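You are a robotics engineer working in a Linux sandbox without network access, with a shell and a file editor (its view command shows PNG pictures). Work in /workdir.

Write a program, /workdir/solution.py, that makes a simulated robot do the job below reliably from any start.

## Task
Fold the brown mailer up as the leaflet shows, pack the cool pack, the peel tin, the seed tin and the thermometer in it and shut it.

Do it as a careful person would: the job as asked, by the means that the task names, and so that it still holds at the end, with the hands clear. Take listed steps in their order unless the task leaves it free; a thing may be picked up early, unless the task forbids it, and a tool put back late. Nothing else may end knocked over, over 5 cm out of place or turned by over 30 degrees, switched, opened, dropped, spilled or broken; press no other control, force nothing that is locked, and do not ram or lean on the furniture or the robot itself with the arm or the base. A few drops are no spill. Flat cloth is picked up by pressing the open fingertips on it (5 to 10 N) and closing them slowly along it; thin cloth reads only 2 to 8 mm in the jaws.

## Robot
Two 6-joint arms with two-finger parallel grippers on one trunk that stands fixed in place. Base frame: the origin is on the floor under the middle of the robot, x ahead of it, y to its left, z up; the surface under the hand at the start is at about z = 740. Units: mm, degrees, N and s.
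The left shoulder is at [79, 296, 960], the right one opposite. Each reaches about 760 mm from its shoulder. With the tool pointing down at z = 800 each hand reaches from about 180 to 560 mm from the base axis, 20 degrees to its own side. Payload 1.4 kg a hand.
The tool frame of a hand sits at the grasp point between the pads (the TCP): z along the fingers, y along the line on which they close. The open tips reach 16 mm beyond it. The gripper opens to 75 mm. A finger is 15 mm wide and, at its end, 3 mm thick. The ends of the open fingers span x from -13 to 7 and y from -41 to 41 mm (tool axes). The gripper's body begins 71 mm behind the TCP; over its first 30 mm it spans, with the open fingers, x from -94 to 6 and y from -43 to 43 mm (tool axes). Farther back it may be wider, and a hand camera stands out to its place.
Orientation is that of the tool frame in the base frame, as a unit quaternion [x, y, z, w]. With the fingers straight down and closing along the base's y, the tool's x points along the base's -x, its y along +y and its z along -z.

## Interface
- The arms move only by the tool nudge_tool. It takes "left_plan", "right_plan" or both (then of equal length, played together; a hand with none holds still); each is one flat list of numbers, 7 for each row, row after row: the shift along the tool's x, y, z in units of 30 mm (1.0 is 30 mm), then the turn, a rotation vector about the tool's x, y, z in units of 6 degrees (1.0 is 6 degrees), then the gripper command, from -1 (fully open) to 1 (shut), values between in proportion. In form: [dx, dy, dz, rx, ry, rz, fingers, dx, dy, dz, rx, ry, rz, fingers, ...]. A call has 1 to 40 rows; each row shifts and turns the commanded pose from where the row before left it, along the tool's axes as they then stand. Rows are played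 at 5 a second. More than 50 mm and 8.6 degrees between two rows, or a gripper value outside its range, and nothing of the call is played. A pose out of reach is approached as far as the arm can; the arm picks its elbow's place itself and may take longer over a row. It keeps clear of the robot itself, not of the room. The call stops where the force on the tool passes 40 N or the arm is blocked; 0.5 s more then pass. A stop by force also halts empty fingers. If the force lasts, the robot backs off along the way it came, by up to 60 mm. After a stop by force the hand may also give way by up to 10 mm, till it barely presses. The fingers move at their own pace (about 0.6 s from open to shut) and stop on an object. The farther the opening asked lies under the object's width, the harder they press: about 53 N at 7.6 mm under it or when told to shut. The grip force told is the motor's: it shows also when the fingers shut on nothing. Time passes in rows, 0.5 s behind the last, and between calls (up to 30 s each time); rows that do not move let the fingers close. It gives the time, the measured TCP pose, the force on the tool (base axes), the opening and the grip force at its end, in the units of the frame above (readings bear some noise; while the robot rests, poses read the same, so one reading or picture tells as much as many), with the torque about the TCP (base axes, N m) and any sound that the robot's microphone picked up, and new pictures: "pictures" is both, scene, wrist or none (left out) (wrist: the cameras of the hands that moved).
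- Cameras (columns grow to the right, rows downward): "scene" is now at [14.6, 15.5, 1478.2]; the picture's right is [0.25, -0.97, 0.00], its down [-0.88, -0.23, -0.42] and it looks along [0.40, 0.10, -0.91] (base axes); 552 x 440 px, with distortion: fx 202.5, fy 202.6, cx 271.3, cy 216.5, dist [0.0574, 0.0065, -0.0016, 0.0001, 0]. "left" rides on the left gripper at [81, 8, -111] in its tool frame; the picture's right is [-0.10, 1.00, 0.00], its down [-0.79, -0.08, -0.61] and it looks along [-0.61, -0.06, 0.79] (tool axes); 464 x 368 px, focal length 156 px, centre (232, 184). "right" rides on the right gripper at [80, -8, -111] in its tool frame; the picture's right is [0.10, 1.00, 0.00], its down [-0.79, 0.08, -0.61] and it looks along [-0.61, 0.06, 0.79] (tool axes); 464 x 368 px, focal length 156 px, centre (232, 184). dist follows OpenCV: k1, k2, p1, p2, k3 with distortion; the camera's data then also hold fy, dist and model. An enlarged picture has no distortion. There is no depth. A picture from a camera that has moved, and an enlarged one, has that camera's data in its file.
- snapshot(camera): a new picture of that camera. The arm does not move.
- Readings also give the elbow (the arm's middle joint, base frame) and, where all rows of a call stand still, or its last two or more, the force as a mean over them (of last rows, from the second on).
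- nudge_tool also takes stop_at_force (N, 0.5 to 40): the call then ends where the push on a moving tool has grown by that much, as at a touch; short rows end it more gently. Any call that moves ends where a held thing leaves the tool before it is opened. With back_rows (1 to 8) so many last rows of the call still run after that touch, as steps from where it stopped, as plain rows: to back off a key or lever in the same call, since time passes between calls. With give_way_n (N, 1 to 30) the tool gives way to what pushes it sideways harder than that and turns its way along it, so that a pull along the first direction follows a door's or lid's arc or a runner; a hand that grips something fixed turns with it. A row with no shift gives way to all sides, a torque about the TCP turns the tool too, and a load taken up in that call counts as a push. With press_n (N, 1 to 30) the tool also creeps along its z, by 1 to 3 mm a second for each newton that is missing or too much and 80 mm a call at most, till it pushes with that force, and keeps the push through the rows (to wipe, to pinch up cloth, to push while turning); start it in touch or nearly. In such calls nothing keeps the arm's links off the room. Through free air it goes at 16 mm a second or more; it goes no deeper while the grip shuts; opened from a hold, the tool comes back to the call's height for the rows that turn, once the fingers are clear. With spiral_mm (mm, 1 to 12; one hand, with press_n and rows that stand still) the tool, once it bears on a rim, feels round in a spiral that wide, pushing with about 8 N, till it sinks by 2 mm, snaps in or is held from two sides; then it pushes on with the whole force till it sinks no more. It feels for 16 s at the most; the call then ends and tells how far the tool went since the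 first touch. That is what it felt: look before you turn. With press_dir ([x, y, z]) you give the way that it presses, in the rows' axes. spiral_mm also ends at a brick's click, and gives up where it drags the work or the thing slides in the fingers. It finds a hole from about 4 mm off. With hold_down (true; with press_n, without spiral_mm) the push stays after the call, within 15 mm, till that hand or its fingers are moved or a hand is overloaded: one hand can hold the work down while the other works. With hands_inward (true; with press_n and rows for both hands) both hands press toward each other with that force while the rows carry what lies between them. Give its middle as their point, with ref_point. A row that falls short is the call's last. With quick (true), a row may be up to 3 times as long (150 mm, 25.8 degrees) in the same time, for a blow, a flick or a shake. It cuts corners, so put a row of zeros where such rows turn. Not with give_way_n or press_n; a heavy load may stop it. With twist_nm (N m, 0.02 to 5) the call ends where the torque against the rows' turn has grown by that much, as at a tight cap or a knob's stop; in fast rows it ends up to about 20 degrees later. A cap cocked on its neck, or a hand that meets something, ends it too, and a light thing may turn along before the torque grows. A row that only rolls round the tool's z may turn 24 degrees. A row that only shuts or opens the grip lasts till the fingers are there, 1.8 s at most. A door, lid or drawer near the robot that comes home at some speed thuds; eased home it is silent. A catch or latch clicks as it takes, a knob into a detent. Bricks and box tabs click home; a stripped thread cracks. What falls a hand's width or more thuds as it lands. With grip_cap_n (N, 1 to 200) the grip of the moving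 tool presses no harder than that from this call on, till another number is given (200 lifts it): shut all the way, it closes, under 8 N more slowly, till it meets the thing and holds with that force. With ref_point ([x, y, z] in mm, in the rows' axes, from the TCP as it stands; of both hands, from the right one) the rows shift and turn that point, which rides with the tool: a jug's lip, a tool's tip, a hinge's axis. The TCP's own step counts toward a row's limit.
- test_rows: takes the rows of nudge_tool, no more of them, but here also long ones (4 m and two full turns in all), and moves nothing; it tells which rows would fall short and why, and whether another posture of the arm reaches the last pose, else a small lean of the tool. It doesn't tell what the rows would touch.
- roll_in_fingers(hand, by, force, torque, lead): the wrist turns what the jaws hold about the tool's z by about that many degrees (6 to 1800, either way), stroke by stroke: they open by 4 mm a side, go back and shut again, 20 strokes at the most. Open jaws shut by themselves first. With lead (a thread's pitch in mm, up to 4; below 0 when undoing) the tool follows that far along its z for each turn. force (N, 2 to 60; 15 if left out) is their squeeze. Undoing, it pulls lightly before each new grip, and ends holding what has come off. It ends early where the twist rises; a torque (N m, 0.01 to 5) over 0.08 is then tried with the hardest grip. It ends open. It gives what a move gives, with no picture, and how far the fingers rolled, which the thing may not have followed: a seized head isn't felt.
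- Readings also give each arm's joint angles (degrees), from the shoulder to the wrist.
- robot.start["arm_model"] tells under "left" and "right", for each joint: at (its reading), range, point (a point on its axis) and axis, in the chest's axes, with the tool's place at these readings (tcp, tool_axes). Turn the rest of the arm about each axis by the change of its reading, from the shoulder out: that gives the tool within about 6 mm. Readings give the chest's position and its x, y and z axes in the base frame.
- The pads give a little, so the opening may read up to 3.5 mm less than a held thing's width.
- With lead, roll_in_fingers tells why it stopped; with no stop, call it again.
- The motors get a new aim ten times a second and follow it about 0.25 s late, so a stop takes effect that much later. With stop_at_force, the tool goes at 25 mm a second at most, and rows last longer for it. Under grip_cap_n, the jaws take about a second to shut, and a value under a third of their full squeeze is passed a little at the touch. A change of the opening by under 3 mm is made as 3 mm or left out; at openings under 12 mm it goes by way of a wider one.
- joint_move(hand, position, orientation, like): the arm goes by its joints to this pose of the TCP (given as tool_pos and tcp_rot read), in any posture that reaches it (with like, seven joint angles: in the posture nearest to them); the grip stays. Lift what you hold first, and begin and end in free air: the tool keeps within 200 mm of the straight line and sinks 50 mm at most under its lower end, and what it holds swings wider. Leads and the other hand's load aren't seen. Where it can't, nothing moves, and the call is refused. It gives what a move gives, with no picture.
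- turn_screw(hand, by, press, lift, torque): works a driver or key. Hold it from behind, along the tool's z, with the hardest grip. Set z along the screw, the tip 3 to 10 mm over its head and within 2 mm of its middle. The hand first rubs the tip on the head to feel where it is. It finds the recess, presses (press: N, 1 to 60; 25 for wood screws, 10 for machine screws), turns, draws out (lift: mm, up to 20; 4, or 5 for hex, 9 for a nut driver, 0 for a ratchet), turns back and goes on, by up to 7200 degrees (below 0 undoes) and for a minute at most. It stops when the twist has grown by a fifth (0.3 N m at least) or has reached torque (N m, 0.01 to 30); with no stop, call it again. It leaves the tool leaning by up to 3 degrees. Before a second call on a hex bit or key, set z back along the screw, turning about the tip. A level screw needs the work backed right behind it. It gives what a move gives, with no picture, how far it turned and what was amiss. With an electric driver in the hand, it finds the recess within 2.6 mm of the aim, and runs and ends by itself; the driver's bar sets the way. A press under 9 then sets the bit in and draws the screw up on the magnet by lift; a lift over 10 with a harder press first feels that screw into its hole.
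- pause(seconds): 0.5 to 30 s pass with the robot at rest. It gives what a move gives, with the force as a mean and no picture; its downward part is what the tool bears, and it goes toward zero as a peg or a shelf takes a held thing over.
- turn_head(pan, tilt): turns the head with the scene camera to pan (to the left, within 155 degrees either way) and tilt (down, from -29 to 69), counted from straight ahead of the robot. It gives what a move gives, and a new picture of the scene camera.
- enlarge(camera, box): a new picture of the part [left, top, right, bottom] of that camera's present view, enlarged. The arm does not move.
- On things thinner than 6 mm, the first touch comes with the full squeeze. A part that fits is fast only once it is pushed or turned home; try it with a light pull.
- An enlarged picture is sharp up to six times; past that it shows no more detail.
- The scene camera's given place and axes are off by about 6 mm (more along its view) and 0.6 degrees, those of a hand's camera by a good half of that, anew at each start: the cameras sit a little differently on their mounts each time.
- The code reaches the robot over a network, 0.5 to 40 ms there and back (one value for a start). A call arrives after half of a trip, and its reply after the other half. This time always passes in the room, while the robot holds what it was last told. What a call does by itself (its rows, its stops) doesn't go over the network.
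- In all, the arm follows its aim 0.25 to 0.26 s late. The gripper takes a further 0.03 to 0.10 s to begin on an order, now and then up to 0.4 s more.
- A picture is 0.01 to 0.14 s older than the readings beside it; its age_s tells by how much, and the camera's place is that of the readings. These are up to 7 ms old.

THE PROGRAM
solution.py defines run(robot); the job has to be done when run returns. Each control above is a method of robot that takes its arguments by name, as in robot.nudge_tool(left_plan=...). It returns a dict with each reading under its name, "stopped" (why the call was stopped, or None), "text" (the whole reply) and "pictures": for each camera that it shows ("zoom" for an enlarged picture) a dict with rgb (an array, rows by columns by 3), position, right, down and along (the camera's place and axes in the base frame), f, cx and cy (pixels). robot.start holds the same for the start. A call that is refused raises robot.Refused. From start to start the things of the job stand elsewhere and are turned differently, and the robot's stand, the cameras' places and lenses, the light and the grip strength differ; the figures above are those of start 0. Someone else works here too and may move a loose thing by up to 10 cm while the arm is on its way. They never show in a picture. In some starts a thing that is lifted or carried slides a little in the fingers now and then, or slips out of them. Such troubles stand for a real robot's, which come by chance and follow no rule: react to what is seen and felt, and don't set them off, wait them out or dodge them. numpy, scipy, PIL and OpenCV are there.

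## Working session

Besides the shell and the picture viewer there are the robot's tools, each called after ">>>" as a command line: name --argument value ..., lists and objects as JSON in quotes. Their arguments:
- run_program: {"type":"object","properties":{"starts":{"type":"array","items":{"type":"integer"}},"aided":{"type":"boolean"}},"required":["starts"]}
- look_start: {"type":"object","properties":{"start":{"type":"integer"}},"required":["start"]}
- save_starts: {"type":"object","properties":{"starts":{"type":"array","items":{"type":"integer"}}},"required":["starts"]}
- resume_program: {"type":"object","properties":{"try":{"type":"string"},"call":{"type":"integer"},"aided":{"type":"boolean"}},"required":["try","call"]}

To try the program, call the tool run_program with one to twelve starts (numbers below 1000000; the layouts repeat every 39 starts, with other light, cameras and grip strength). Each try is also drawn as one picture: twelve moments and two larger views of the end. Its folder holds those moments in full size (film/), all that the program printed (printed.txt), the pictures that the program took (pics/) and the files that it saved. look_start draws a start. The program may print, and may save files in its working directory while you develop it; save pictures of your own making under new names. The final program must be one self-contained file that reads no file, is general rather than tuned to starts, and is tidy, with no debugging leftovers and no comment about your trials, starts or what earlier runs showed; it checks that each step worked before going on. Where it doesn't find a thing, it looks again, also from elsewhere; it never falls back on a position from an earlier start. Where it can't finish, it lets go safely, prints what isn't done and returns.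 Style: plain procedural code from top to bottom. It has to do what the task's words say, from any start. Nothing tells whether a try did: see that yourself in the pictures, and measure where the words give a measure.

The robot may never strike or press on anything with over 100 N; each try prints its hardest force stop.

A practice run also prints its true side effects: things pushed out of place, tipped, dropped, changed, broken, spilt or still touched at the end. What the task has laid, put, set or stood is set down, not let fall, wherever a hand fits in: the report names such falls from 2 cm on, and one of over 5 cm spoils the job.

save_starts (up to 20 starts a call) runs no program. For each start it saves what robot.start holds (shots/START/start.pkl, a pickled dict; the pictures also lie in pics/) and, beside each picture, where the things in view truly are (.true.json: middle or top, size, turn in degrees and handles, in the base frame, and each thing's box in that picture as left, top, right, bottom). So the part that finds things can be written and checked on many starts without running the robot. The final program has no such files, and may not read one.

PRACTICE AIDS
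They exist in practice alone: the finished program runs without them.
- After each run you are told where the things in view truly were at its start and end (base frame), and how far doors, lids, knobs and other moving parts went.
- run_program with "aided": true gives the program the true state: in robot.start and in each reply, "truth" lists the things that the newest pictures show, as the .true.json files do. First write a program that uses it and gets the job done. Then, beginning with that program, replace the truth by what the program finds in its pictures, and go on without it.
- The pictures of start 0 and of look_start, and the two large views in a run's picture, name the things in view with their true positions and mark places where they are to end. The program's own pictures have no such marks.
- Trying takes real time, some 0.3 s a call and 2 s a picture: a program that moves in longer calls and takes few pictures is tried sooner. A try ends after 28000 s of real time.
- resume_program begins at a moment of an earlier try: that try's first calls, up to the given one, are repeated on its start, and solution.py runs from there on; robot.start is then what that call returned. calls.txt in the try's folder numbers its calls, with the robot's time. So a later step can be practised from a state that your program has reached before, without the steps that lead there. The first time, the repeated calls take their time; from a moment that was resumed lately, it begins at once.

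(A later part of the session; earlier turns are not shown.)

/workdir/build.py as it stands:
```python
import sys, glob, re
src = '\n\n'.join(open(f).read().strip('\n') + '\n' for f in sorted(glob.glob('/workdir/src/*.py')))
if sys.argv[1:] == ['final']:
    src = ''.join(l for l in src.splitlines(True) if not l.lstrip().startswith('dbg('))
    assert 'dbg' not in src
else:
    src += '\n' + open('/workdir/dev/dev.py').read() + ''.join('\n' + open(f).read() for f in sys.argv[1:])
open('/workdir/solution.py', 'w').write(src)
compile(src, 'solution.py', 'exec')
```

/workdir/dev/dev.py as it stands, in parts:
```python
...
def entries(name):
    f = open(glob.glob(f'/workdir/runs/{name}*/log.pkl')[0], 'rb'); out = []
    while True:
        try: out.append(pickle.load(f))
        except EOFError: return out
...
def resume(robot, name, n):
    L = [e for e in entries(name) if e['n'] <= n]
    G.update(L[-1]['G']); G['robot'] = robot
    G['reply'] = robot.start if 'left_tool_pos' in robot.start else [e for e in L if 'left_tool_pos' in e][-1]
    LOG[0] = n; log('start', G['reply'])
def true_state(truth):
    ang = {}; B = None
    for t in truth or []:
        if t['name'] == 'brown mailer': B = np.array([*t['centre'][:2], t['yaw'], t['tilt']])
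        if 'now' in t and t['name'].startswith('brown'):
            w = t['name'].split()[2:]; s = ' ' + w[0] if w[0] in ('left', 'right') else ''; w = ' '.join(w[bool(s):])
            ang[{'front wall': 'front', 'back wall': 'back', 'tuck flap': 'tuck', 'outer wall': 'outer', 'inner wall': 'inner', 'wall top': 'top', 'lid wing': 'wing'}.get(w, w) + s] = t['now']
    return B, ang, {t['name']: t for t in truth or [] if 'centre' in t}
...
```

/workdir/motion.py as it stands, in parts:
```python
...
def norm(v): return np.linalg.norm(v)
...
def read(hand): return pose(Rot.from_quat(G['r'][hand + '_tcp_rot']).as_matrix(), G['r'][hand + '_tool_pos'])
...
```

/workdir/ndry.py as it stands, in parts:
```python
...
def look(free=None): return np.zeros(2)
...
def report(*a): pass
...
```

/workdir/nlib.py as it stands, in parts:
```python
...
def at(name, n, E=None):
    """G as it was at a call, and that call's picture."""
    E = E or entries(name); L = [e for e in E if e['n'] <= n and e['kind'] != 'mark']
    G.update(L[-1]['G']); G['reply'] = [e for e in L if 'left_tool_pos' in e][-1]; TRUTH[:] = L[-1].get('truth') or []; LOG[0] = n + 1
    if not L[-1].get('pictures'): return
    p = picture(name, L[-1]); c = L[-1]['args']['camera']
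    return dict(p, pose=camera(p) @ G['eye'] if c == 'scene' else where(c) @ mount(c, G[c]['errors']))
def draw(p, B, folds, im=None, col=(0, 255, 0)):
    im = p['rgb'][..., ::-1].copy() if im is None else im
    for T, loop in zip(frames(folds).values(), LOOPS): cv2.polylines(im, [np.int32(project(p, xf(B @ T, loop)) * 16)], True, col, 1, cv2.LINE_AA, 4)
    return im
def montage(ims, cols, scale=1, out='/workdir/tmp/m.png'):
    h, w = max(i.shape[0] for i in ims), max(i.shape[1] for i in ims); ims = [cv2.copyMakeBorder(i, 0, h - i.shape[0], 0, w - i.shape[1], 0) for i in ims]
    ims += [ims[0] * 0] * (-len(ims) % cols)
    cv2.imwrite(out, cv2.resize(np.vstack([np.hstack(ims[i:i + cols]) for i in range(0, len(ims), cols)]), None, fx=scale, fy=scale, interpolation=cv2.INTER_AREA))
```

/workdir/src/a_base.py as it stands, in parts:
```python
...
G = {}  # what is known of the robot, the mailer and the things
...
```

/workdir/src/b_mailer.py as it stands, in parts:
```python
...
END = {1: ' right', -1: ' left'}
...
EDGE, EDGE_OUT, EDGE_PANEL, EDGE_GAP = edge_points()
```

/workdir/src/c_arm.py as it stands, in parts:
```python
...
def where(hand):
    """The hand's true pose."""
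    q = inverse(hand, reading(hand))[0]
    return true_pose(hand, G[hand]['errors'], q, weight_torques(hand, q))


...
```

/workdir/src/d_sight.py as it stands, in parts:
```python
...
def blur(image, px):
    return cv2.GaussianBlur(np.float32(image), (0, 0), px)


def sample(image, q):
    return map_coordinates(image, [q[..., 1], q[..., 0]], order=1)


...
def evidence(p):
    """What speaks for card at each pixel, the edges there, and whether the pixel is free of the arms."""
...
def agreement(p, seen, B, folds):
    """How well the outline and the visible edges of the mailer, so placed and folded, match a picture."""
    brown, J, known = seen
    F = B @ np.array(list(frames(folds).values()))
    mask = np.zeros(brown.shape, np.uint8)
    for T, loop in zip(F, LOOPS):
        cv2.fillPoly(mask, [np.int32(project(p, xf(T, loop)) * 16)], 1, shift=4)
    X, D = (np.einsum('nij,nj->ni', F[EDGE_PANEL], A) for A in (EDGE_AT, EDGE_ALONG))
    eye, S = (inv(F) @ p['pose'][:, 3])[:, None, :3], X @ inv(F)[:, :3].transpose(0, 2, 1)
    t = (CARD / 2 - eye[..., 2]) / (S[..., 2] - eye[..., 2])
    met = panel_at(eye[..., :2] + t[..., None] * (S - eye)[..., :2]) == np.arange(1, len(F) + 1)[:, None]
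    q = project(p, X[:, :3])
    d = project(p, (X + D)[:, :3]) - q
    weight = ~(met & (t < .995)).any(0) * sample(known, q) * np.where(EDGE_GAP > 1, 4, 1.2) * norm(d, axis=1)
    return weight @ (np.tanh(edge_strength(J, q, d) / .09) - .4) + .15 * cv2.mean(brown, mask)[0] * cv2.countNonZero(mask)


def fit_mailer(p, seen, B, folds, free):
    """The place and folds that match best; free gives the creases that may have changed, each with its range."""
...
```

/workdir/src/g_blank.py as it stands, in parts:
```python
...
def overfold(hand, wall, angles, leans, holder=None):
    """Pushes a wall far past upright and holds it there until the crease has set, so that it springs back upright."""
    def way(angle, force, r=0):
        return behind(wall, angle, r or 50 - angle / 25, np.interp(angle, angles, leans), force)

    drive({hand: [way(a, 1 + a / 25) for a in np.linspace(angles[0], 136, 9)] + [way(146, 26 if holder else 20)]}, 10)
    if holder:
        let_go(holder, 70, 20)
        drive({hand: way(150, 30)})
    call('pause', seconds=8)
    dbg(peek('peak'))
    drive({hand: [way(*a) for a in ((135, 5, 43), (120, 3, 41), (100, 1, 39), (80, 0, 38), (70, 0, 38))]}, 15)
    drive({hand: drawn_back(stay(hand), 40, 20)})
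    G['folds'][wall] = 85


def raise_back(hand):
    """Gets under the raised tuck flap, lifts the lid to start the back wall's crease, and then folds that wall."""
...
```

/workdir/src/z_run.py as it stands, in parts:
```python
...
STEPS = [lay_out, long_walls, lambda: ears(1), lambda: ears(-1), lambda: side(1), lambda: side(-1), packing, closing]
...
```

```bash
cd /workdir && cat src/z_run.py dev/dev.py nlib.py mont.py; cat runs/070_start24/printed.txt | tail -60; ls runs/070_start24 | head -30
```

```text
# ---------------------------------------------------------------- the job

def until(what, done, act, free=None, tries=4):
    """Does a step and looks at what came of it, until it is done."""
    dbg(mark(what))
    for _ in range(tries):
        if done():
            return
        try:
            act()
            go_home()
        except Stopped as why:
            dbg(say('FAILED', what, why))
            withdraw()
        look(free)
    if not done():
        raise Unfinished(what)


def begin(robot):
    G.update(robot=robot, reply=robot.start, heard='', eye=np.eye(4), B=flat(400, 0, 0), folds={}, things={}, packed=[],
             rounds=[], ends=[], dips={})
    dbg(log('start', robot.start))
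    for hand in SIDE:
        G[hand] = dict(goal=goal(np.eye(3), UP, w=75), errors=np.zeros(21), trailing=np.zeros(6))
        take_stock(hand)
    go_home(out=480)
    head = call('turn_head', pan=0, tilt=60)['pictures']['scene']
    G['head'] = dict(head, pose=camera(head), size=np.array(head['rgb'].shape[1::-1]))
    p = overview()
    survey_table(p)
    search_mailer(p, 180)
    look()
    until('finding out where the hands are', lambda: G['rounds'], lambda: calibrate(FIRST_VIEWS))


def lay_out():
    """Moves the things out of the way and slides the blank crosswise before the robot."""
    s = 1 if abs(wrapped(place_of(G['B'])[2])) < 90 else -1
    target = flat(max(350, G['edge'] + 75), -60 * s, 90 - 90 * s)
    swept = np.concatenate([xf(on_the_way(G['B'], target, t), card_points({}, 27))[:, :2] for t in np.linspace(0, 1, 9)])
    go_home(out=480)
    p = overview()
    for name in THINGS:
        G['things'][name] = np.r_[fit_thing(p, name, (460, 0), (290, 620))[0], 0]
    for name in THINGS:
        find(name)

    def aside(name):
        place = G['things'][name]
        return abs(place[1]) > 345 and norm(swept - place[:2], axis=1).min() > 40 + THINGS[name][0] / 2

    for name in sorted(THINGS, key=lambda name: -abs(G['things'][name][1])):
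        until(f'moving the {name} aside', lambda: find(name) or aside(name), lambda: park(name, swept), tries=5)
    until('sliding the blank into place', lambda: lies_at(target, 20, 7), lambda: slide(target), tries=8)
    until('finding out where the hands are', lambda: len(G['rounds']) > 1, lambda: calibrate(SECOND_VIEWS))


def long_walls():
    lid_hand = 'left' if near_side()[0] < 0 else 'right'
    until('lifting the front wall', lambda: fold('front') > 13, lambda: pinch_up(OTHER[lid_hand], 'front', 35, 58), {'front': (0, 45)}, 6)
    until('lifting the tuck flap', lambda: fold('tuck') > 13, lambda: pinch_up(lid_hand, 'tuck', 0, 52.5), {'tuck': (0, 45)}, 6)
    until('folding the back wall up', lambda: fold('back') > 77, lambda: raise_back(lid_hand),
          {'back': (0, 100), 'lid': (-45, 45), 'tuck': (0, 45)})
    until('folding the front wall up', lambda: fold('front') > 77, lambda: raise_front(OTHER[lid_hand]),
          {'front': (10, 100), 'back': (65, 100), 'lid': (-45, 20)})
    target = flat(max(390, G['edge'] + 75), 0, -90)
    until('turning the mailer to face the robot', lambda: lies_at(target, 18, 6), lambda: draw_round(lid_hand, target),
          {'front': (65, 100), 'back': (65, 100), 'lid': (-45, 20), 'tuck': (0, 45)})


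def ears(s):
    names = {wall: wall + ' ear' + END[s] for wall in ('back', 'front')}

    def act():
        hold_floor(s)
        for wall, name in names.items():
            if fold(name) < 72:
                fold_ear(s, wall)
        go_home(HAND[s])
        let_go(HAND[-s])

    until(f'folding the{END[s]} ears in', lambda: min(map(fold, names.values())) >= 72, act,
          {'front': (60, 100), 'back': (60, 100), 'lid': (-45, 20), **dict.fromkeys(names.values(), (0, 110))})


def side(s):
    outer, top, inner = (name + END[s] for name in ('outer', 'top', 'inner'))
    until(f'lifting the{END[s]} inner wall', lambda: fold(inner) > 12, lambda: pinch_up(HAND[s], inner, 10, 55.4, 32, 20), {inner: (0, 45)}, 6)

    def act():
        hold_floor(s)
        for wall in 'back', 'front':
            if fold(wall) < 84:
                straighten(s, wall)
        roll_side(s)
        go_home(HAND[s])
        let_go(HAND[-s])

    until(f'folding the{END[s]} side wall', lambda: fold(outer) > 82 and fold(top) + fold(inner) > 165, act,
          {'front': (70, 100), 'back': (70, 100), 'lid': (-45, 20), outer: (0, 92), top: (0, 95), inner: (0, 105)})


def packing():
    for name, u, base in (('cool pack', -32, None), ('peel tin', 32, None), ('seed tin', 0, 'peel tin'), ('thermometer', 0, 'cool pack')):
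        def packed():
            find(name)
            P = xf(inv(G['B']), placed(outline(name, 0, 0), G['things'][name][None, :3])[0])
            return abs(P[:, 0]).max() < 76 and -48 < P[:, 1].min() and P[:, 1].max() < 60

        until(f'packing the {name}', packed, lambda: pack(name, u, base), tries=6)
        G['packed'].append(name)


def closing():
    for s in END:
        wing = 'wing' + END[s]
        until(f'folding the{END[s]} wing', lambda: fold(wing) > 82, lambda: fold_wing(s), {'lid': (-45, 40), 'tuck': (0, 60), wing: (0, 120)})
    until('folding the tuck flap', lambda: fold('tuck') > 38, fold_tuck, {'lid': (-30, 40), 'tuck': (0, 80)})
    until('shutting the lid', lambda: fold('lid') > 85, shut_lid, {'lid': (-10, 91), 'tuck': (30, 100)})


STEPS = [lay_out, long_walls, lambda: ears(1), lambda: ears(-1), lambda: side(1), lambda: side(-1), packing, closing]


def run(robot):
    try:
        begin(robot)
        for step in STEPS:
            step()
    except Unfinished as what:
        print('Not done:', what)
import pickle, glob, time, sys
np.set_printoptions(precision=1, suppress=True, linewidth=170)
LOG = [0]
def dbg(*a): pass
def say(*a): print(LOG[0] - 1, *a)
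def strip(b):
    if isinstance(b, dict): return {x: strip(y) for x, y in b.items() if x not in ('rgb', 'robot', 'arm_model') and not callable(y)}
    return b
def log(kind, r, **k):
    d = strip(r); d.update(k, kind=kind, n=LOG[0], G=strip({a: b for a, b in G.items() if a != 'reply'}))
    if not DRY:
        for c, p in r.get('pictures', {}).items(): cv2.imwrite(f'L{LOG[0]:03d}_{c}.png', p['rgb'][..., ::-1])
        pickle.dump(d, open('log.pkl', 'ab'))
    LOG[0] += 1
    if r.get('truth'): TRUTH[:] = r['truth']
    if r.get('stopped'): say('STOPPED', r['stopped'][:80])
    if r.get('heard'): say('heard', r['heard'])
DRY = False; TRUTH = []
def mark(tag):
    LOG[0] -= 1; log('mark', dict(G['reply'], pictures={}, stopped=None, heard=None, truth=None), tag=tag); say('MARK', tag, 't=%.0f' % G['reply']['time'])
def entries(name):
    f = open(glob.glob(f'/workdir/runs/{name}*/log.pkl')[0], 'rb'); out = []
    while True:
        try: out.append(pickle.load(f))
        except EOFError: return out
def picture(name, e):
    c, p = next(iter(e['pictures'].items())); p = dict(p)
    p['rgb'] = cv2.imread(glob.glob(f"/workdir/runs/{name}*/L{e['n']:03d}_{c}.png")[0])[..., ::-1].copy(); return p
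def resume(robot, name, n):
    L = [e for e in entries(name) if e['n'] <= n]
    G.update(L[-1]['G']); G['robot'] = robot
    G['reply'] = robot.start if 'left_tool_pos' in robot.start else [e for e in L if 'left_tool_pos' in e][-1]
    LOG[0] = n; log('start', G['reply'])
def true_state(truth):
    ang = {}; B = None
    for t in truth or []:
        if t['name'] == 'brown mailer': B = np.array([*t['centre'][:2], t['yaw'], t['tilt']])
        if 'now' in t and t['name'].startswith('brown'):
            w = t['name'].split()[2:]; s = ' ' + w[0] if w[0] in ('left', 'right') else ''; w = ' '.join(w[bool(s):])
            ang[{'front wall': 'front', 'back wall': 'back', 'tuck flap': 'tuck', 'outer wall': 'outer', 'inner wall': 'inner', 'wall top': 'top', 'lid wing': 'wing'}.get(w, w) + s] = t['now']
    return B, ang, {t['name']: t for t in truth or [] if 'centre' in t}
def short(k): return ''.join(w[0] for w in k.split()[:-1]) + k.split()[-1][0].upper() if ' ' in k else k
def report(tag, names=None):
    B, ang, _ = true_state(TRUTH); b = place_of(G['B'])
    off = '' if B is None else 'err %s tilt %d' % (np.array([*(b - B[:3])[:2], wrapped(b[2] - B[2])]), B[3])
    say(tag, b.round(), off, ' '.join(f"{short(k)}:{G['folds'].get(k, 0):.0f}" + (f'/{ang[k]:.0f}' if k in ang else '') for k in PANELS
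                                      if (names is None or k in names) and abs(G['folds'].get(k, 0)) + abs(ang.get(k, 0)) > 3 or abs(G['folds'].get(k, 0) - ang.get(k, G['folds'].get(k, 0))) > 8))
def report_item(name):
    t = true_state(TRUTH)[2].get(name); p = G['things'].get(name)
    say(name, p if p is None else p.round(), *([] if t is None else ['true', t['centre'], t['yaw'], t['tilt']]))
def sh(tag, hand):
    g = stay(hand); Bi = inv(G['B']); p = xf(Bi @ where(hand), g['point'])
    say(tag, hand[0], p, 'miss', p - xf(Bi @ g['T'], g['point']), 'F', Bi[:3, :3] @ G['reply'][hand + '_contact_force'], 'w', width(hand))
def peek(tag=''):
    if not PEEK: return
    zoom(xf(G['B'], [0, 20, 50]), 230); B, ang, _ = true_state(TRUTH)
    say('peek', tag, B, ' '.join(f'{short(n)}:{a:.0f}' for n, a in sorted(ang.items()) if abs(a) > 1.5))
PEEK = False
import glob
for f in sorted(glob.glob('/workdir/src/*.py')) + ['/workdir/dev/dev.py']: exec(compile(open(f).read(), f, 'exec'))
exec(open('/workdir/top.py').read().split("if __name__")[0])
DRY = True
class Replay:
    """Serves the logged replies in order."""
    def __init__(s, name):
        s.name = name; s.E = {e['n']: e for e in entries(name) if e['kind'] != 'mark'}; s.start = s.get(min(s.E)); s.n = min(s.E)
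    def get(s, n):
        e = {k: v for k, v in s.E[n].items() if k not in ('G', 'kind', 'n', 'args')}
        if len(e.get('pictures', {})) == 1: e['pictures'] = {next(iter(e['pictures'])): picture(s.name, s.E[n])}
        return e
    def __getattr__(s, a):
        def f(**k):
            s.n += 1
            while s.E[s.n]['kind'] != a: s.n += 1
            return s.get(s.n)
        return f
def at(name, n, E=None):
    """G as it was at a call, and that call's picture."""
    E = E or entries(name); L = [e for e in E if e['n'] <= n and e['kind'] != 'mark']
    G.update(L[-1]['G']); G['reply'] = [e for e in L if 'left_tool_pos' in e][-1]; TRUTH[:] = L[-1].get('truth') or []; LOG[0] = n + 1
    if not L[-1].get('pictures'): return
    p = picture(name, L[-1]); c = L[-1]['args']['camera']
    return dict(p, pose=camera(p) @ G['eye'] if c == 'scene' else where(c) @ mount(c, G[c]['errors']))
def draw(p, B, folds, im=None, col=(0, 255, 0)):
    im = p['rgb'][..., ::-1].copy() if im is None else im
    for T, loop in zip(frames(folds).values(), LOOPS): cv2.polylines(im, [np.int32(project(p, xf(B @ T, loop)) * 16)], True, col, 1, cv2.LINE_AA, 4)
    return im
def montage(ims, cols, scale=1, out='/workdir/tmp/m.png'):
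    h, w = max(i.shape[0] for i in ims), max(i.shape[1] for i in ims); ims = [cv2.copyMakeBorder(i, 0, h - i.shape[0], 0, w - i.shape[1], 0) for i in ims]
    ims += [ims[0] * 0] * (-len(ims) % cols)
    cv2.imwrite(out, cv2.resize(np.vstack([np.hstack(ims[i:i + cols]) for i in range(0, len(ims), cols)]), None, fx=scale, fy=scale, interpolation=cv2.INTER_AREA))
import sys,cv2,numpy as np
# usage: mont.py out cols scale [r] files...
out=sys.argv[1];cols=int(sys.argv[2]);sc=float(sys.argv[3]);fs=sys.argv[4:]
rot=False
if fs[0]=='r': rot=True;fs=fs[1:]
ims=[]
for f in fs:
    im=cv2.imread(f)
    if rot: im=im[::-1,::-1].copy()
    im=cv2.resize(im,None,fx=sc,fy=sc,interpolation=cv2.INTER_AREA if sc<1 else cv2.INTER_CUBIC)
    cv2.putText(im,f.split('/')[-1][:-4],(3,14),0,0.5,(0,255,255),1)
    ims.append(im)
h=max(i.shape[0] for i in ims);w=max(i.shape[1] for i in ims)
rows=(len(ims)+cols-1)//cols
M=np.zeros((rows*h,cols*w,3),np.uint8)
for k,i in enumerate(ims): M[k//cols*h:k//cols*h+i.shape[0],k%cols*w:k%cols*w+i.shape[1]]=i
cv2.imwrite(out,M)
39 cool pack [482. 477.  34.   0.] true [483.0, 480.0, 749.0] -146.0 0
39 MARK moving the thermometer aside t=49
40 thermometer [ 502. -346.  158.    0.] true [508.0, -346.0, 748.0] -20.0 0
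40 MARK moving the peel tin aside t=49
41 peel tin [505. 228.   0.   0.] true [507.0, 230.0, 749.0] -20.0 0
41 grip peel tin ('left', 345, 0, 30, 74)
43 near [-3.9  0.   0. ] 1.70
45 holds l [-196.1  157.4   12.1] miss [ 1.4  0.1 -0.4] F [-0.4  0.   1.7] w 43.9
48 in hand [2.  0.1] 1.06 43.9
49 down l [-382.1  113.6   11.3] miss [ 0.1 -0.8  0.3] F [-0.2 -0.7  7.8] w 43.9
53 look [413.  -9. -72.] err [-2.1 -0.9  0.1] tilt 0 
54 peel tin score 0.20
57 peel tin [407. 388.   0.   0.] true [407.0, 391.0, 749.0] -5.0 0
57 MARK moving the seed tin aside t=76
58 seed tin [ 602. -154.    0.    0.] true [605.0, -152.0, 749.0] -138.0 0
58 grip seed tin ('right', 345, 0, 30, 74)
60 near [-1.  -2.1  0. ] 1.36
62 holds r [197.4 133.3  11.7] miss [-0.5  0.5 -0.8] F [-0.2 -5.4  2.3] w 43.9
65 in hand [-0.5  0.5] 1.10 43.9
66 down r [ 387.7 -134.4   11.8] miss [-0.8  0.3  0.8] F [-0.  -0.7  2.9] w 43.9
70 look [413.  -9. -72.] err [-2.1 -0.9  0.1] tilt 0 
71 seed tin score 0.28
74 seed tin [ 409. -418.    0.    0.] true [414.0, -418.0, 749.0] -123.0 0
74 MARK sliding the blank into place t=101
74 slide [287.7 -33.7 -56.9] {'left': array([-118. ,   85. ,    2.8]), 'right': array([190. , -33. ,   2.8])}
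80 look [309. -26. -62.] err [-2.8 -0.7 -0. ] tilt 0 
80 slide [344.6 -60.1  -4. ] {'left': array([-50. , 170. ,   2.8]), 'right': array([118. , -85. ,   2.8])}
86 look [294. -52. -29.] err [-1.9 -1.  -0.3] tilt 0 
86 slide [361.  -59.5   8. ] {'left': array([-45. , 250. ,   2.8]), 'right': array([ 50. , -90. ,   2.8])}
94 look [324. -66.  -4.] err [-1.9 -1.2 -0.7] tilt 0 
94 slide [356.1 -59.2   3.7] {'left': array([-45. , 250. ,   2.8]), 'right': array([ 50. , -90. ,   2.8])}
102 look [341. -64.   1.] err [-2.8 -0.7 -0.1] tilt 0 
102 MARK finding out where the hands are t=150
129 look [341. -64.   1.] err [-2.8 -0.7 -0.1] tilt 0 
130 calibrated 8 8 cost 103 eye [ 1.6 -2.4 10.2] [-0.5 -0.   0.4] [ 0.3 -0.1 -0.1 -0.5  0.2 -2.7] [ 0.1  0.4 -0.5  1.2  1.9 -0.9]
132 look [341. -64.   1.] err [-2.7 -1.3 -0.2] tilt 0 
132 MARK lifting the front wall t=188
136 pinch -3.7 r [-38.8 -89.1  -0.2] miss [-3.8 -3.6  0.3] F [ 1.8 -2.7 22.2] w 57.2
140 tilted 40 51.5
146 look [340. -72.   1.] err [-1.7 -1.5 -0.8] tilt 0 front:15/16
146 MARK lifting the tuck flap t=215
150 pinch -3.7 l [ -2.3 253.8  -0.5] miss [-2.3  3.6 -0. ] F [ 2.7  2.7 19.8] w 52.5
154 tilted 40 48.4
156 STOPPED stopped in row 6 (left hand): the held thing left the tool; the commanded pose i
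163 look [343. -70.   2.] err [-2.4 -0.9 -0.8] tilt 0 tuck:22/22
163 MARK folding the back wall up t=244
183 look [340. -77.   1.] err [-2.9 -0.6 -0.2] tilt 0 back:87/84 lid:-30/-25 tuck:20/17
183 MARK folding the front wall up t=290
184 TILTED left 14
192 TILTED left 14
196 look [339. -70.   0.] err [-3.4  2.4 -0.9] tilt 0 front:82/87 back:87/82 lid:-31/-25 feR:0/-14 feL:0/-14
196 MARK turning the mailer to face the robot t=329
196 TILTED left 12
205 look [392.   2. -90.] err [-1.8 -2.  -1. ] tilt 0 front:66 back:79 lid:-26 tuck:20 feR:0/-14 feL:0/-14 beL:0/-13
205 MARK folding the right ears in t=350
220 look [392.   4. -91.] err [-3.  -2.3  0. ] tilt 0 front:67 back:76 lid:-28 feR:0/88 beR:84/85 feL:0/-13 beL:0/-13
231 look [393.   4. -91.] err [-2.3 -2.3  0. ] tilt 0 front:67 back:76 lid:-26 feR:0/92 beR:84/84 feL:0/-13 beL:0/-13
242 look [393.   3. -91.] err [-2.3 -3.   0. ] tilt 0 front:67 back:75 lid:-25 feR:0/92 beR:84/84 feL:0/-13 beL:0/-13
253 look [393.   3. -91.] err [-3.3 -2.7 -0.2] tilt 0 front:67 back:75 lid:-25 feR:0/92 beR:84/84 feL:0/-13 beL:0/-13
Not done: folding the right ears in
L000_left.png
L000_right.png
L000_scene.png
L004_scene.png
L005_zoom.png
L006_zoom.png
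L008_left.png
L010_left.png
L011_zoom.png
L013_left.png
L014_zoom.png
L016_left.png
L019_right.png
L021_right.png
L022_zoom.png
L024_right.png
L025_zoom.png
L027_right.png
L029_zoom.png
L030_zoom.png
L032_zoom.png
L034_zoom.png
L035_zoom.png
L036_zoom.png
L037_zoom.png
L038_zoom.png
L039_zoom.png
L040_zoom.png
L041_zoom.png
L043_left.png
```

```bash
cd /workdir && cat > tmp/a1.py <<'E'
exec(open('/workdir/nlib.py').read())
E = entries('070_start24'); ims=[]
for n in (196,205,220,253):
    p = at('070_start24', n, E)
    G2 = [e for e in E if e['n']==n+1][0]['G'] if n<253 else dict(G)
    B, ang, _ = true_state(TRUTH)
    print(n, ang, p['rgb'].shape)
    ims += [p['rgb'][...,::-1].copy(), draw(p, G2['B'], G2['folds']), draw(p, G2['B'], ang, col=(255,255,0))]
montage(ims,3,1)
E
python3 tmp/a1.py
```

```text
196 {'front ear left': -13.5, 'front': 87.0, 'tuck': 17.1, 'front ear right': -13.5, 'outer left': 0.2, 'lid': -24.6, 'wing left': 0.3, 'top left': 0.2, 'inner left': 0.1, 'back': 81.8} (443, 552, 3)
205 {'inner left': 0.1, 'inner right': -0.0, 'front ear left': -13.5, 'top left': 0.2, 'front ear right': -13.5, 'top right': -0.1, 'outer left': 0.1, 'outer right': 0.5, 'back ear left': -12.7, 'wing left': 0.3} (443, 552, 3)
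220 {'inner left': 0.1, 'inner right': -0.1, 'front ear left': -13.4, 'top left': 0.2, 'top right': -0.1, 'outer left': 0.0, 'front ear right': 88.3, 'outer right': 0.5, 'back ear left': -12.7, 'back ear right': 84.6} (443, 552, 3)
253 {'inner left': 0.1, 'inner right': -0.1, 'front ear left': -13.4, 'top left': 0.2, 'top right': -0.1, 'outer left': 0.0, 'front ear right': 92.5, 'outer right': 0.5, 'back ear right': 84.5, 'back ear left': -12.6} (443, 552, 3)
```

View /workdir/tmp/m.png

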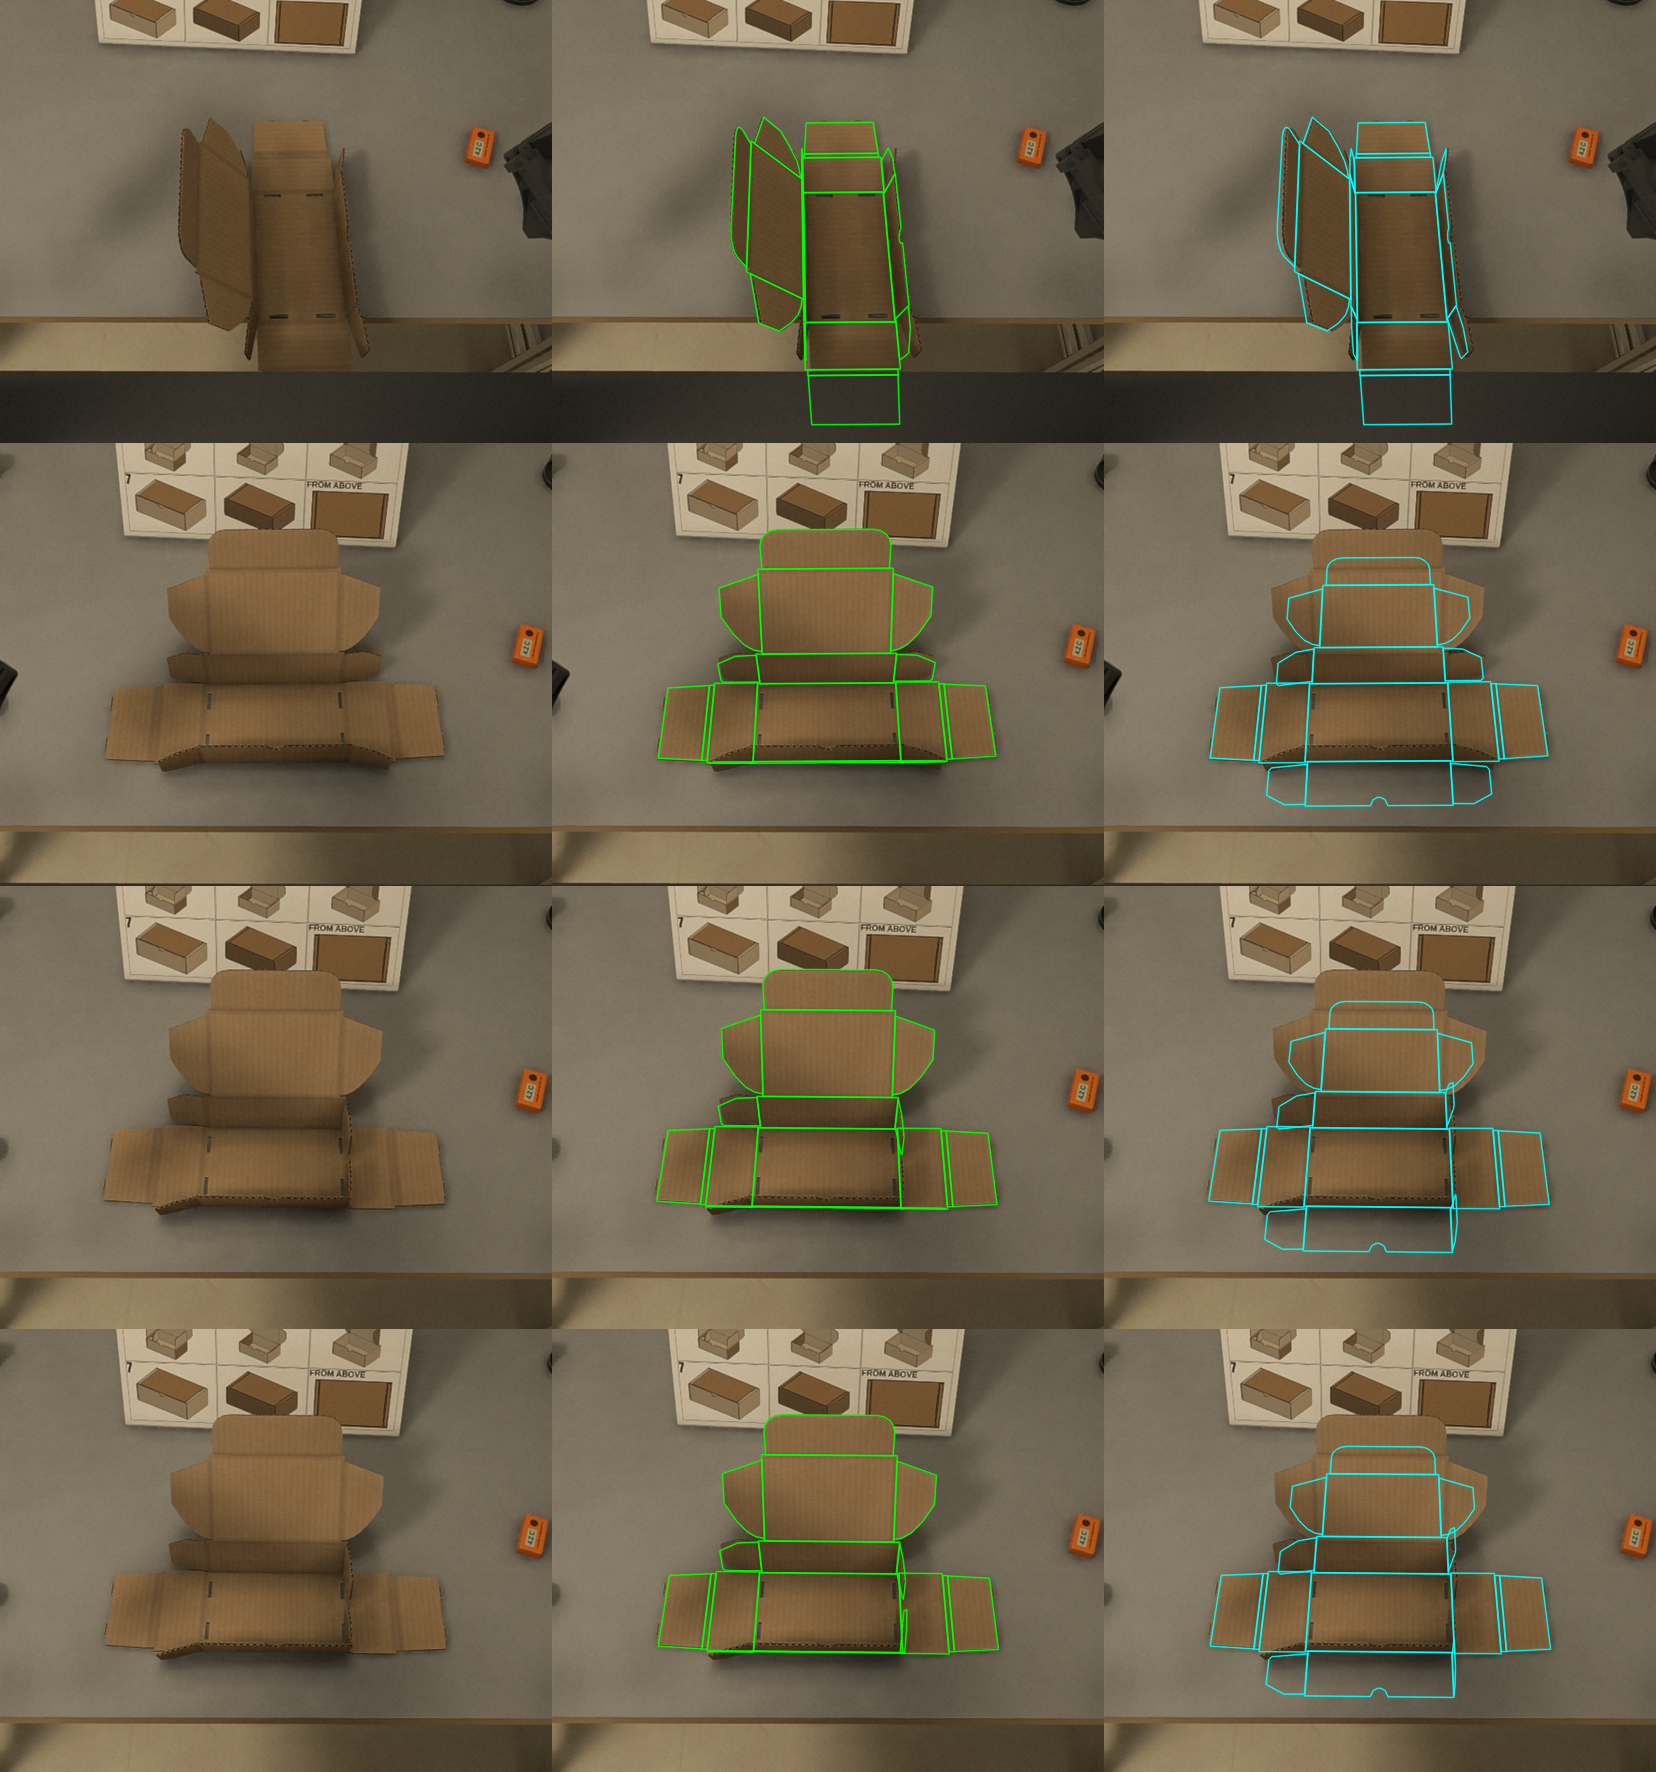

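```bash
cd /workdir && python3 - <<'E'
import re
s = open('src/d_sight.py').read()
s = s.replace("""    weight = ~(met & (t < .995)).any(0) * sample(known, q) * np.where(EDGE_GAP > 1, 4, 1.2) * norm(d, axis=1)
""", """    weight = ~(met & (t < .995)).any(0) * sample(known, q) * np.where(EDGE_GAP > 1, 4, 1.2) * norm(d, axis=1)
    drawn = np.zeros(brown.shape, np.float32)
    np.add.at(drawn, tuple(np.clip(q[:, ::-1] + .5, 0, np.array(brown.shape) - 1).astype(int).T), weight)
    weight /= np.maximum(5 * sample(blur(drawn, 2), q), 1)  # an edge of the picture counts once, however many lie on it
""")
open('src/d_sight.py','w').write(s)
s = open('src/g_blank.py').read()
s = s.replace("""    G['folds'][wall] = 85


def raise_back""", """    G['folds'].update({wall: 85, **{wall + ' ear' + end: -13 for end in END.values()}})


def raise_back""")
open('src/g_blank.py','w').write(s)
E
cat > tmp/a1.py <<'E'
exec(open('/workdir/nlib.py').read())
E = entries('070_start24'); ims=[]
fr = {'front': (60, 100), 'back': (60, 100), 'lid': (-45, 20), 'front ear right':(-15,110),'back ear right':(-15,110)}
for n,free,pri in ((196,{'front': (10, 100), 'back': (65, 100), 'lid': (-45, 20)},{}),(205,{'front': (65, 100), 'back': (65, 100), 'lid': (-45, 20), 'tuck': (0, 45)},{}),(220,fr,{}),(220,fr,{'front ear right':85,'back ear right':85}),(253,fr,{'front ear right':85,'back ear right':85}),(205,fr,{'front ear right':85,'back ear right':85})):
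    p = at('070_start24', n, E)
    G['folds'] = {**G['folds'], 'front':85, **{w+' ear'+e:-13 for w in('front','back') for e in END.values()}, **pri}
    t=time.time();G['B'], G['folds'] = fit_mailer(p, evidence(p), G['B'], G['folds'], free); report('%.1f'%(time.time()-t))
    ims += [draw(p, G['B'], G['folds'])]
montage(ims,3,1)
E
python3 tmp/a1.py
```

```text
196 4.6 [340. -72.   1.] err [-2.1  0.4 -0.2] tilt 0 front:84/87 back:85/82 lid:-29/-25 tuck:20/17 feR:-13/-14 beR:-13 feL:-13/-14 beL:-13
205 5.3 [391.   1. -90.] err [-2.8 -2.7 -0.7] tilt 0 front:88 back:78 lid:-27 tuck:18 feR:-13/-14 beR:-13 feL:-13/-14 beL:-13/-13
220 6.4 [392.   4. -91.] err [-2.6 -2.   0. ] tilt 0 front:79 back:77 lid:-28 tuck:20 feR:86/88 beR:83/85 feL:-13/-13 beL:-13/-13
220 4.3 [392.   4. -91.] err [-2.8 -2.   0. ] tilt 0 front:79 back:76 lid:-27 tuck:20 feR:86/88 beR:83/85 feL:-13/-13 beL:-13/-13
253 4.4 [393.   4. -91.] err [-3.3 -2.4 -0.2] tilt 0 front:76 back:75 lid:-25 tuck:20 feR:94/92 beR:83/84 feL:-13/-13 beL:-13/-13
205 4.0 [391.   2. -90.] err [-3.1 -2.3 -0.8] tilt 0 front:88 back:78 lid:-26 tuck:20 feR:-14/-14 beR:-14 feL:-13/-14 beL:-13/-13
```

View /workdir/tmp/m.png

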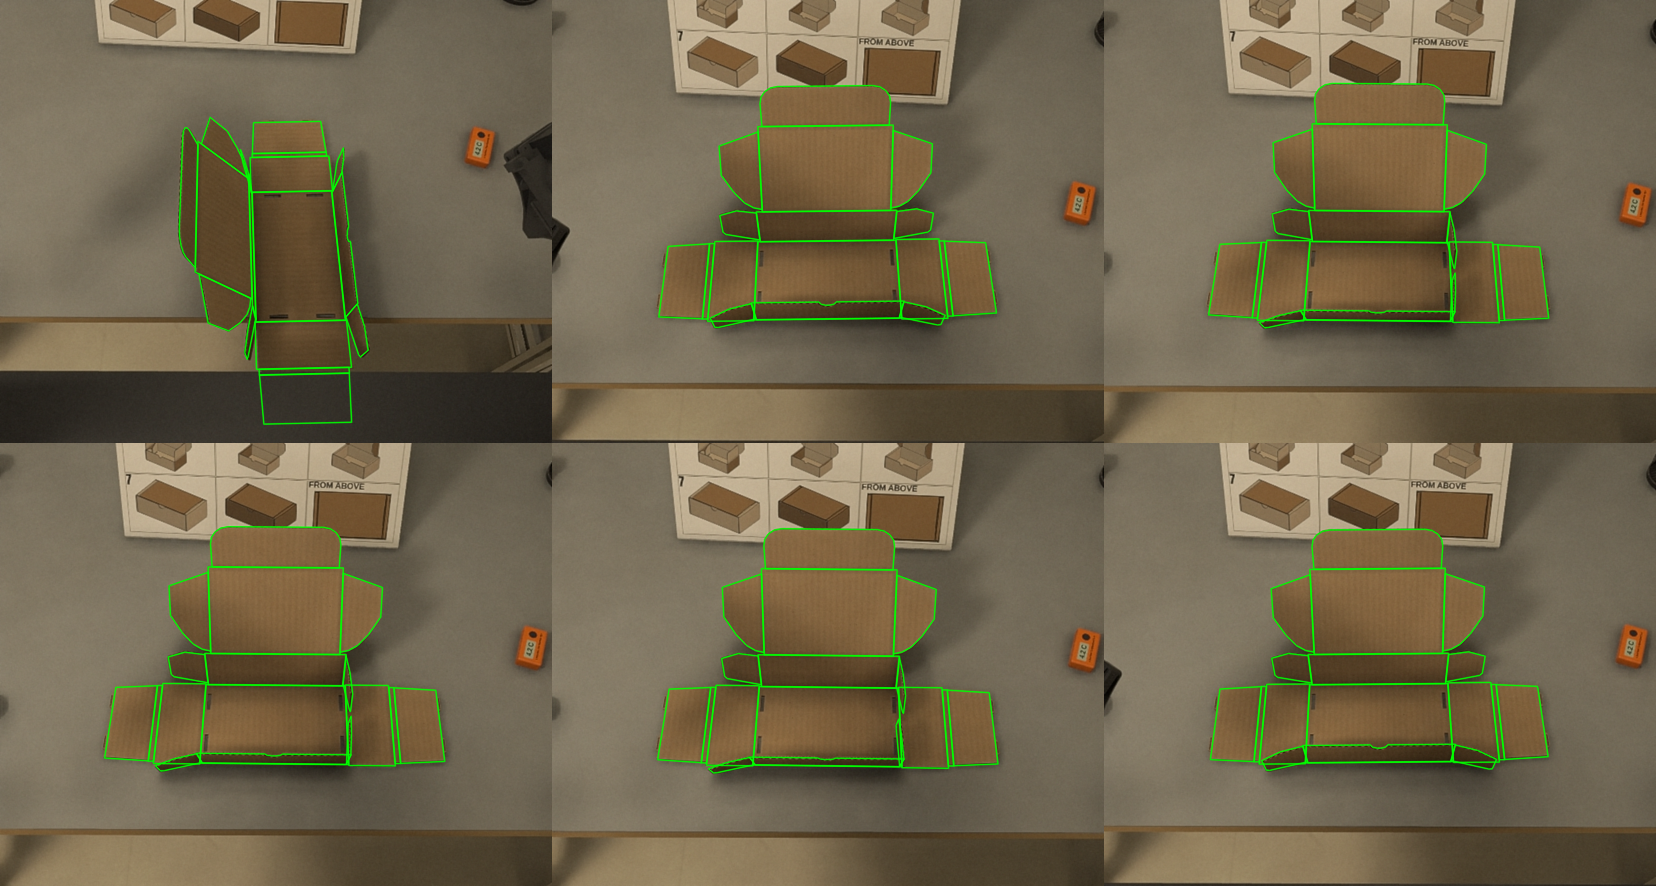

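```bash
cd /workdir && sed -i "s/dict.fromkeys(names.values(), (0, 110))/dict.fromkeys(names.values(), (-15, 110))/" src/z_run.py && cat > tmp/r1.py <<'E'
PEEK = True
def run(robot):
    resume(robot, '070_start24', 205)
    G['folds'].update({'front':85, **{w+' ear'+e:-13 for w in('front','back') for e in END.values()}})
    look({'front': (65, 100), 'back': (65, 100), 'lid': (-45, 20), 'tuck': (0, 45)})
    try:
        for step in STEPS[2:]: step()
    except Unfinished as what:
        print('Not done:', what)
E
python3 build.py tmp/r1.py; sed -n 200,208p runs/070_start24/calls.txt
```

```text
200 339.3 s nudge_tool
201 344.5 s nudge_tool
202 346.1 s nudge_tool
203 347.4 s nudge_tool
204 349.8 s nudge_tool
205 349.8 s enlarge
206 354.8 s nudge_tool
207 356.3 s nudge_tool
208 357.6 s nudge_tool
```

>>> resume_program --try "070_start24" --call 205 --aided true

```text
start 24: the program ran to its end; ended at 660 s after 155 calls; force stops 1, the hardest at 40 N; side effects: none; picture: runs/071_start24/film.png
truly, at the start (base frame, mm): brown mailer middle [415.0, -8.0, 741.0], turned -72.0 degrees; cool pack middle [483.0, 480.0, 749.0], turned -146.0 degrees; brown mailer inside top [419.0, -6.0, 743.0], turned -72.0 degrees; peel tin middle [507.0, 230.0, 749.0], turned -20.0 degrees; seed tin middle [605.0, -152.0, 749.0], turned -138.0 degrees; thermometer middle [508.0, -346.0, 748.0], turned -20.0 degrees; brown mailer right front ear middle [372.0, -143.0, 741.0], turned to -0.0 degrees (shut 90.0, open 0.0); brown mailer left inner wall middle [357.0, 170.0, 741.0], turned to 0.0 degrees (shut 90.0, open 0.0); brown mailer right inner wall middle [474.0, -185.0, 741.0], turned to 0.0 degrees (shut 90.0, open 0.0); brown mailer right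 wall top middle [464.0, -155.0, 741.0], turned to 0.0 degrees (shut 90.0, open 0.0); brown mailer left wall top middle [367.0, 139.0, 741.0], turned to 0.0 degrees (shut 90.0, open 0.0); brown mailer right outer wall middle [454.0, -124.0, 741.0], turned to -0.0 degrees (shut 90.0, open 0.0)
truly, at the end (base frame, mm): brown mailer middle [411.0, 9.0, 741.0], turned -80.0 degrees; cool pack middle [483.0, 480.0, 749.0], turned -146.0 degrees; brown mailer inside top [415.0, 9.0, 743.0], turned -80.0 degrees; peel tin middle [407.0, 391.0, 749.0], turned -5.0 degrees; seed tin middle [414.0, -418.0, 749.0], turned -123.0 degrees; thermometer middle [508.0, -346.0, 748.0], turned -20.0 degrees; brown mailer left inner wall middle [377.0, 192.0, 742.0], turned to 0.0 degrees (shut 90.0, open 0.0); brown mailer left wall top middle [383.0, 161.0, 742.0], turned to 0.1 degrees (shut 90.0, open 0.0); brown mailer right inner wall middle [436.0, -128.0, 788.0], turned to 50.4 degrees (shut 90.0, open 0.0); brown mailer left outer wall middle [389.0, 129.0, 742.0], turned to 0.0 degrees (shut 90.0, open 0.0); brown mailer right wall top middle [438.0, -140.0, 759.0], turned to 51.7 degrees (shut 90.0, open 0.0); brown mailer left front ear middle [357.0, 92.0, 774.0], turned to 85.5 degrees (shut 90.0, open 0.0); brown mailer left lid wing middle [483.0, 127.0, 847.0], turned to 0.3 degrees (shut 90.0, open 0.0); brown mailer right front ear middle [390.0, -88.0, 774.0], turned to 85.3 degrees (shut 90.0, open 0.0); brown mailer left back ear middle [429.0, 106.0, 772.0], turned to 83.8 degrees (shut 90.0, open 0.0); brown mailer right outer wall middle [433.0, -111.0, 749.0], turned to 14.7 degrees (shut 90.0, open 0.0)
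truly, parts that move: brown mailer right front ear turns from 90 (shut) to 0 (open) degrees: -0 at the start, -29.2 to 147.5 on the way, 85.3 at the end; brown mailer left inner wall turns from 90 (shut) to 0 (open) degrees: 0 at the start, 0 to 0.1 on the way, 0 at the end; brown mailer right inner wall turns from 90 (shut) to 0 (open) degrees: 0 at the start, -0.1 to 124.8 on the way, 50.4 at the end; brown mailer right wall top turns from 90 (shut) to 0 (open) degrees: 0 at the start, -0.3 to 70 on the way, 51.7 at the end; brown mailer left wall top turns from 90 (shut) to 0 (open) degrees: 0 at the start, 0 to 0.3 on the way, 0.1 at the end; brown mailer right outer wall turns from 90 (shut) to 0 (open) degrees: -0 at the start, -0.2 to 90.5 on the way, 14.7 at the end; brown mailer left outer wall turns from 90 (shut) to 0 (open) degrees: -0 at the start, -0.6 to 1.1 on the way, 0 at the end; brown mailer left back ear turns from 90 (shut) to 0 (open) degrees: 0 at the start, -27.8 to 143.5 on the way, 83.8 at the end
k:83 beL:84 beR:90 front:86 feL:86 feR:90 iR:125 oR:90 tR:49
275 STOPPED stopped in row 7 (right hand): the held thing left the tool; the commanded pose 
276 seat r [ 87.1 -16.7  18.9] miss [ 1.9 -2.7 -5.1] F [-2.4  1.8  6.5] w 9.1
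277 peek seat [395.   5. -89.   0.] back:83 beL:84 beR:90 front:86 feL:86 feR:90 iR:119 oR:90 tR:60
285 look [393.   3. -90.] err [-1.8 -2.4 -0.7] tilt 0 front:86 back:84 lid:-26 oR:49/52 tR:60/30 iR:44/71
292 peek up [396.   5. -89.   0.] back:83 beL:84 beR:84 front:86 feL:86 feR:85 iR:71 oR:52 tR:30
294 STOPPED stopped in row 7 (right hand): the force on the tool passed its limit at 40 N (t
294 FAILED folding the right side wall stopped in row 7 (right hand): the force on the tool passed its limit at 40 N (the readings are from after the stop); the commanded pose is now the measured one
302 look [393.   3. -90.] err [-2.8 -2.1 -0.7] tilt 0 front:74 back:71 lid:-25 oR:39/41 tR:66/53 iR:40/52
315 peek up [403.   7. -84.   0.] back:83 beL:84 beR:86 front:77 feL:86 feR:86 iR:44 oR:41 tR:53
318 peek 170 [403.   7. -84.   0.] back:83 beL:84 beR:86 front:77 feL:86 feR:86 iR:62 oR:5 tR:59
320 peek 222 [403.   7. -84.   0.] back:83 beL:84 beR:86 front:77 feL:86 feR:86 iR:51 oR:16 tR:53
322 shut r [ 87.2 -14.9  40.8] miss [ 2.  -0.9 -1.2] F [-2.8  1.2 -2.7] w 9.9
323 peek shut [403.   7. -84.   0.] back:83 beL:84 beR:86 front:77 feL:86 feR:86 iR:51 oR:16 tR:53
324 seat r [ 94.4 -24.5  14.3] miss [  9.2 -10.5  -9.7] F [ 0.1 -0.1  2.3] w 9.9
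325 peek seat [403.   7. -84.   0.] back:83 beL:84 beR:86 front:77 feL:86 feR:77 iR:51 oR:16 tR:53
331 look [400.   6. -85.] err [-3.3 -1.5 -1.2] tilt 0 front:78 back:82 lid:-25 oR:23/16 tR:3/51 iR:94/50
334 TILTED right 2
344 peek up [411.   9. -80.   0.] back:83 beL:84 beR:86 front:78 feL:86 feR:77 iR:51 oR:16 tR:53
347 peek 170 [411.   9. -80.   0.] back:83 beL:84 beR:86 front:79 feL:86 feR:86 iR:58 oR:7 tR:56
349 peek 222 [411.   9. -80.   0.] back:83 beL:84 beR:86 front:79 feL:86 feR:89 iR:51 oR:15 tR:53
351 shut r [ 86.9 -14.3  41.6] miss [ 1.7 -0.3 -0.4] F [-1.   1.1 -3.1] w 9.4
352 peek shut [411.   9. -80.   0.] back:83 beL:84 beR:86 front:79 feL:86 feR:90 iR:51 oR:15 tR:53
353 seat r [ 94.1 -26.6  13.4] miss [  8.9 -12.6 -10.6] F [-0.5 -1.2  2.6] w 9.4
354 peek seat [411.   9. -80.   0.] back:83 beL:84 beR:86 front:79 feL:86 feR:85 iR:51 oR:15 tR:53
360 look [408.   7. -80.] err [-2.5 -1.9 -0.2] tilt 0 front:79 back:84 lid:-24 oR:11/15 tR:37/52 iR:72/50
Not done: folding the right side wall
```

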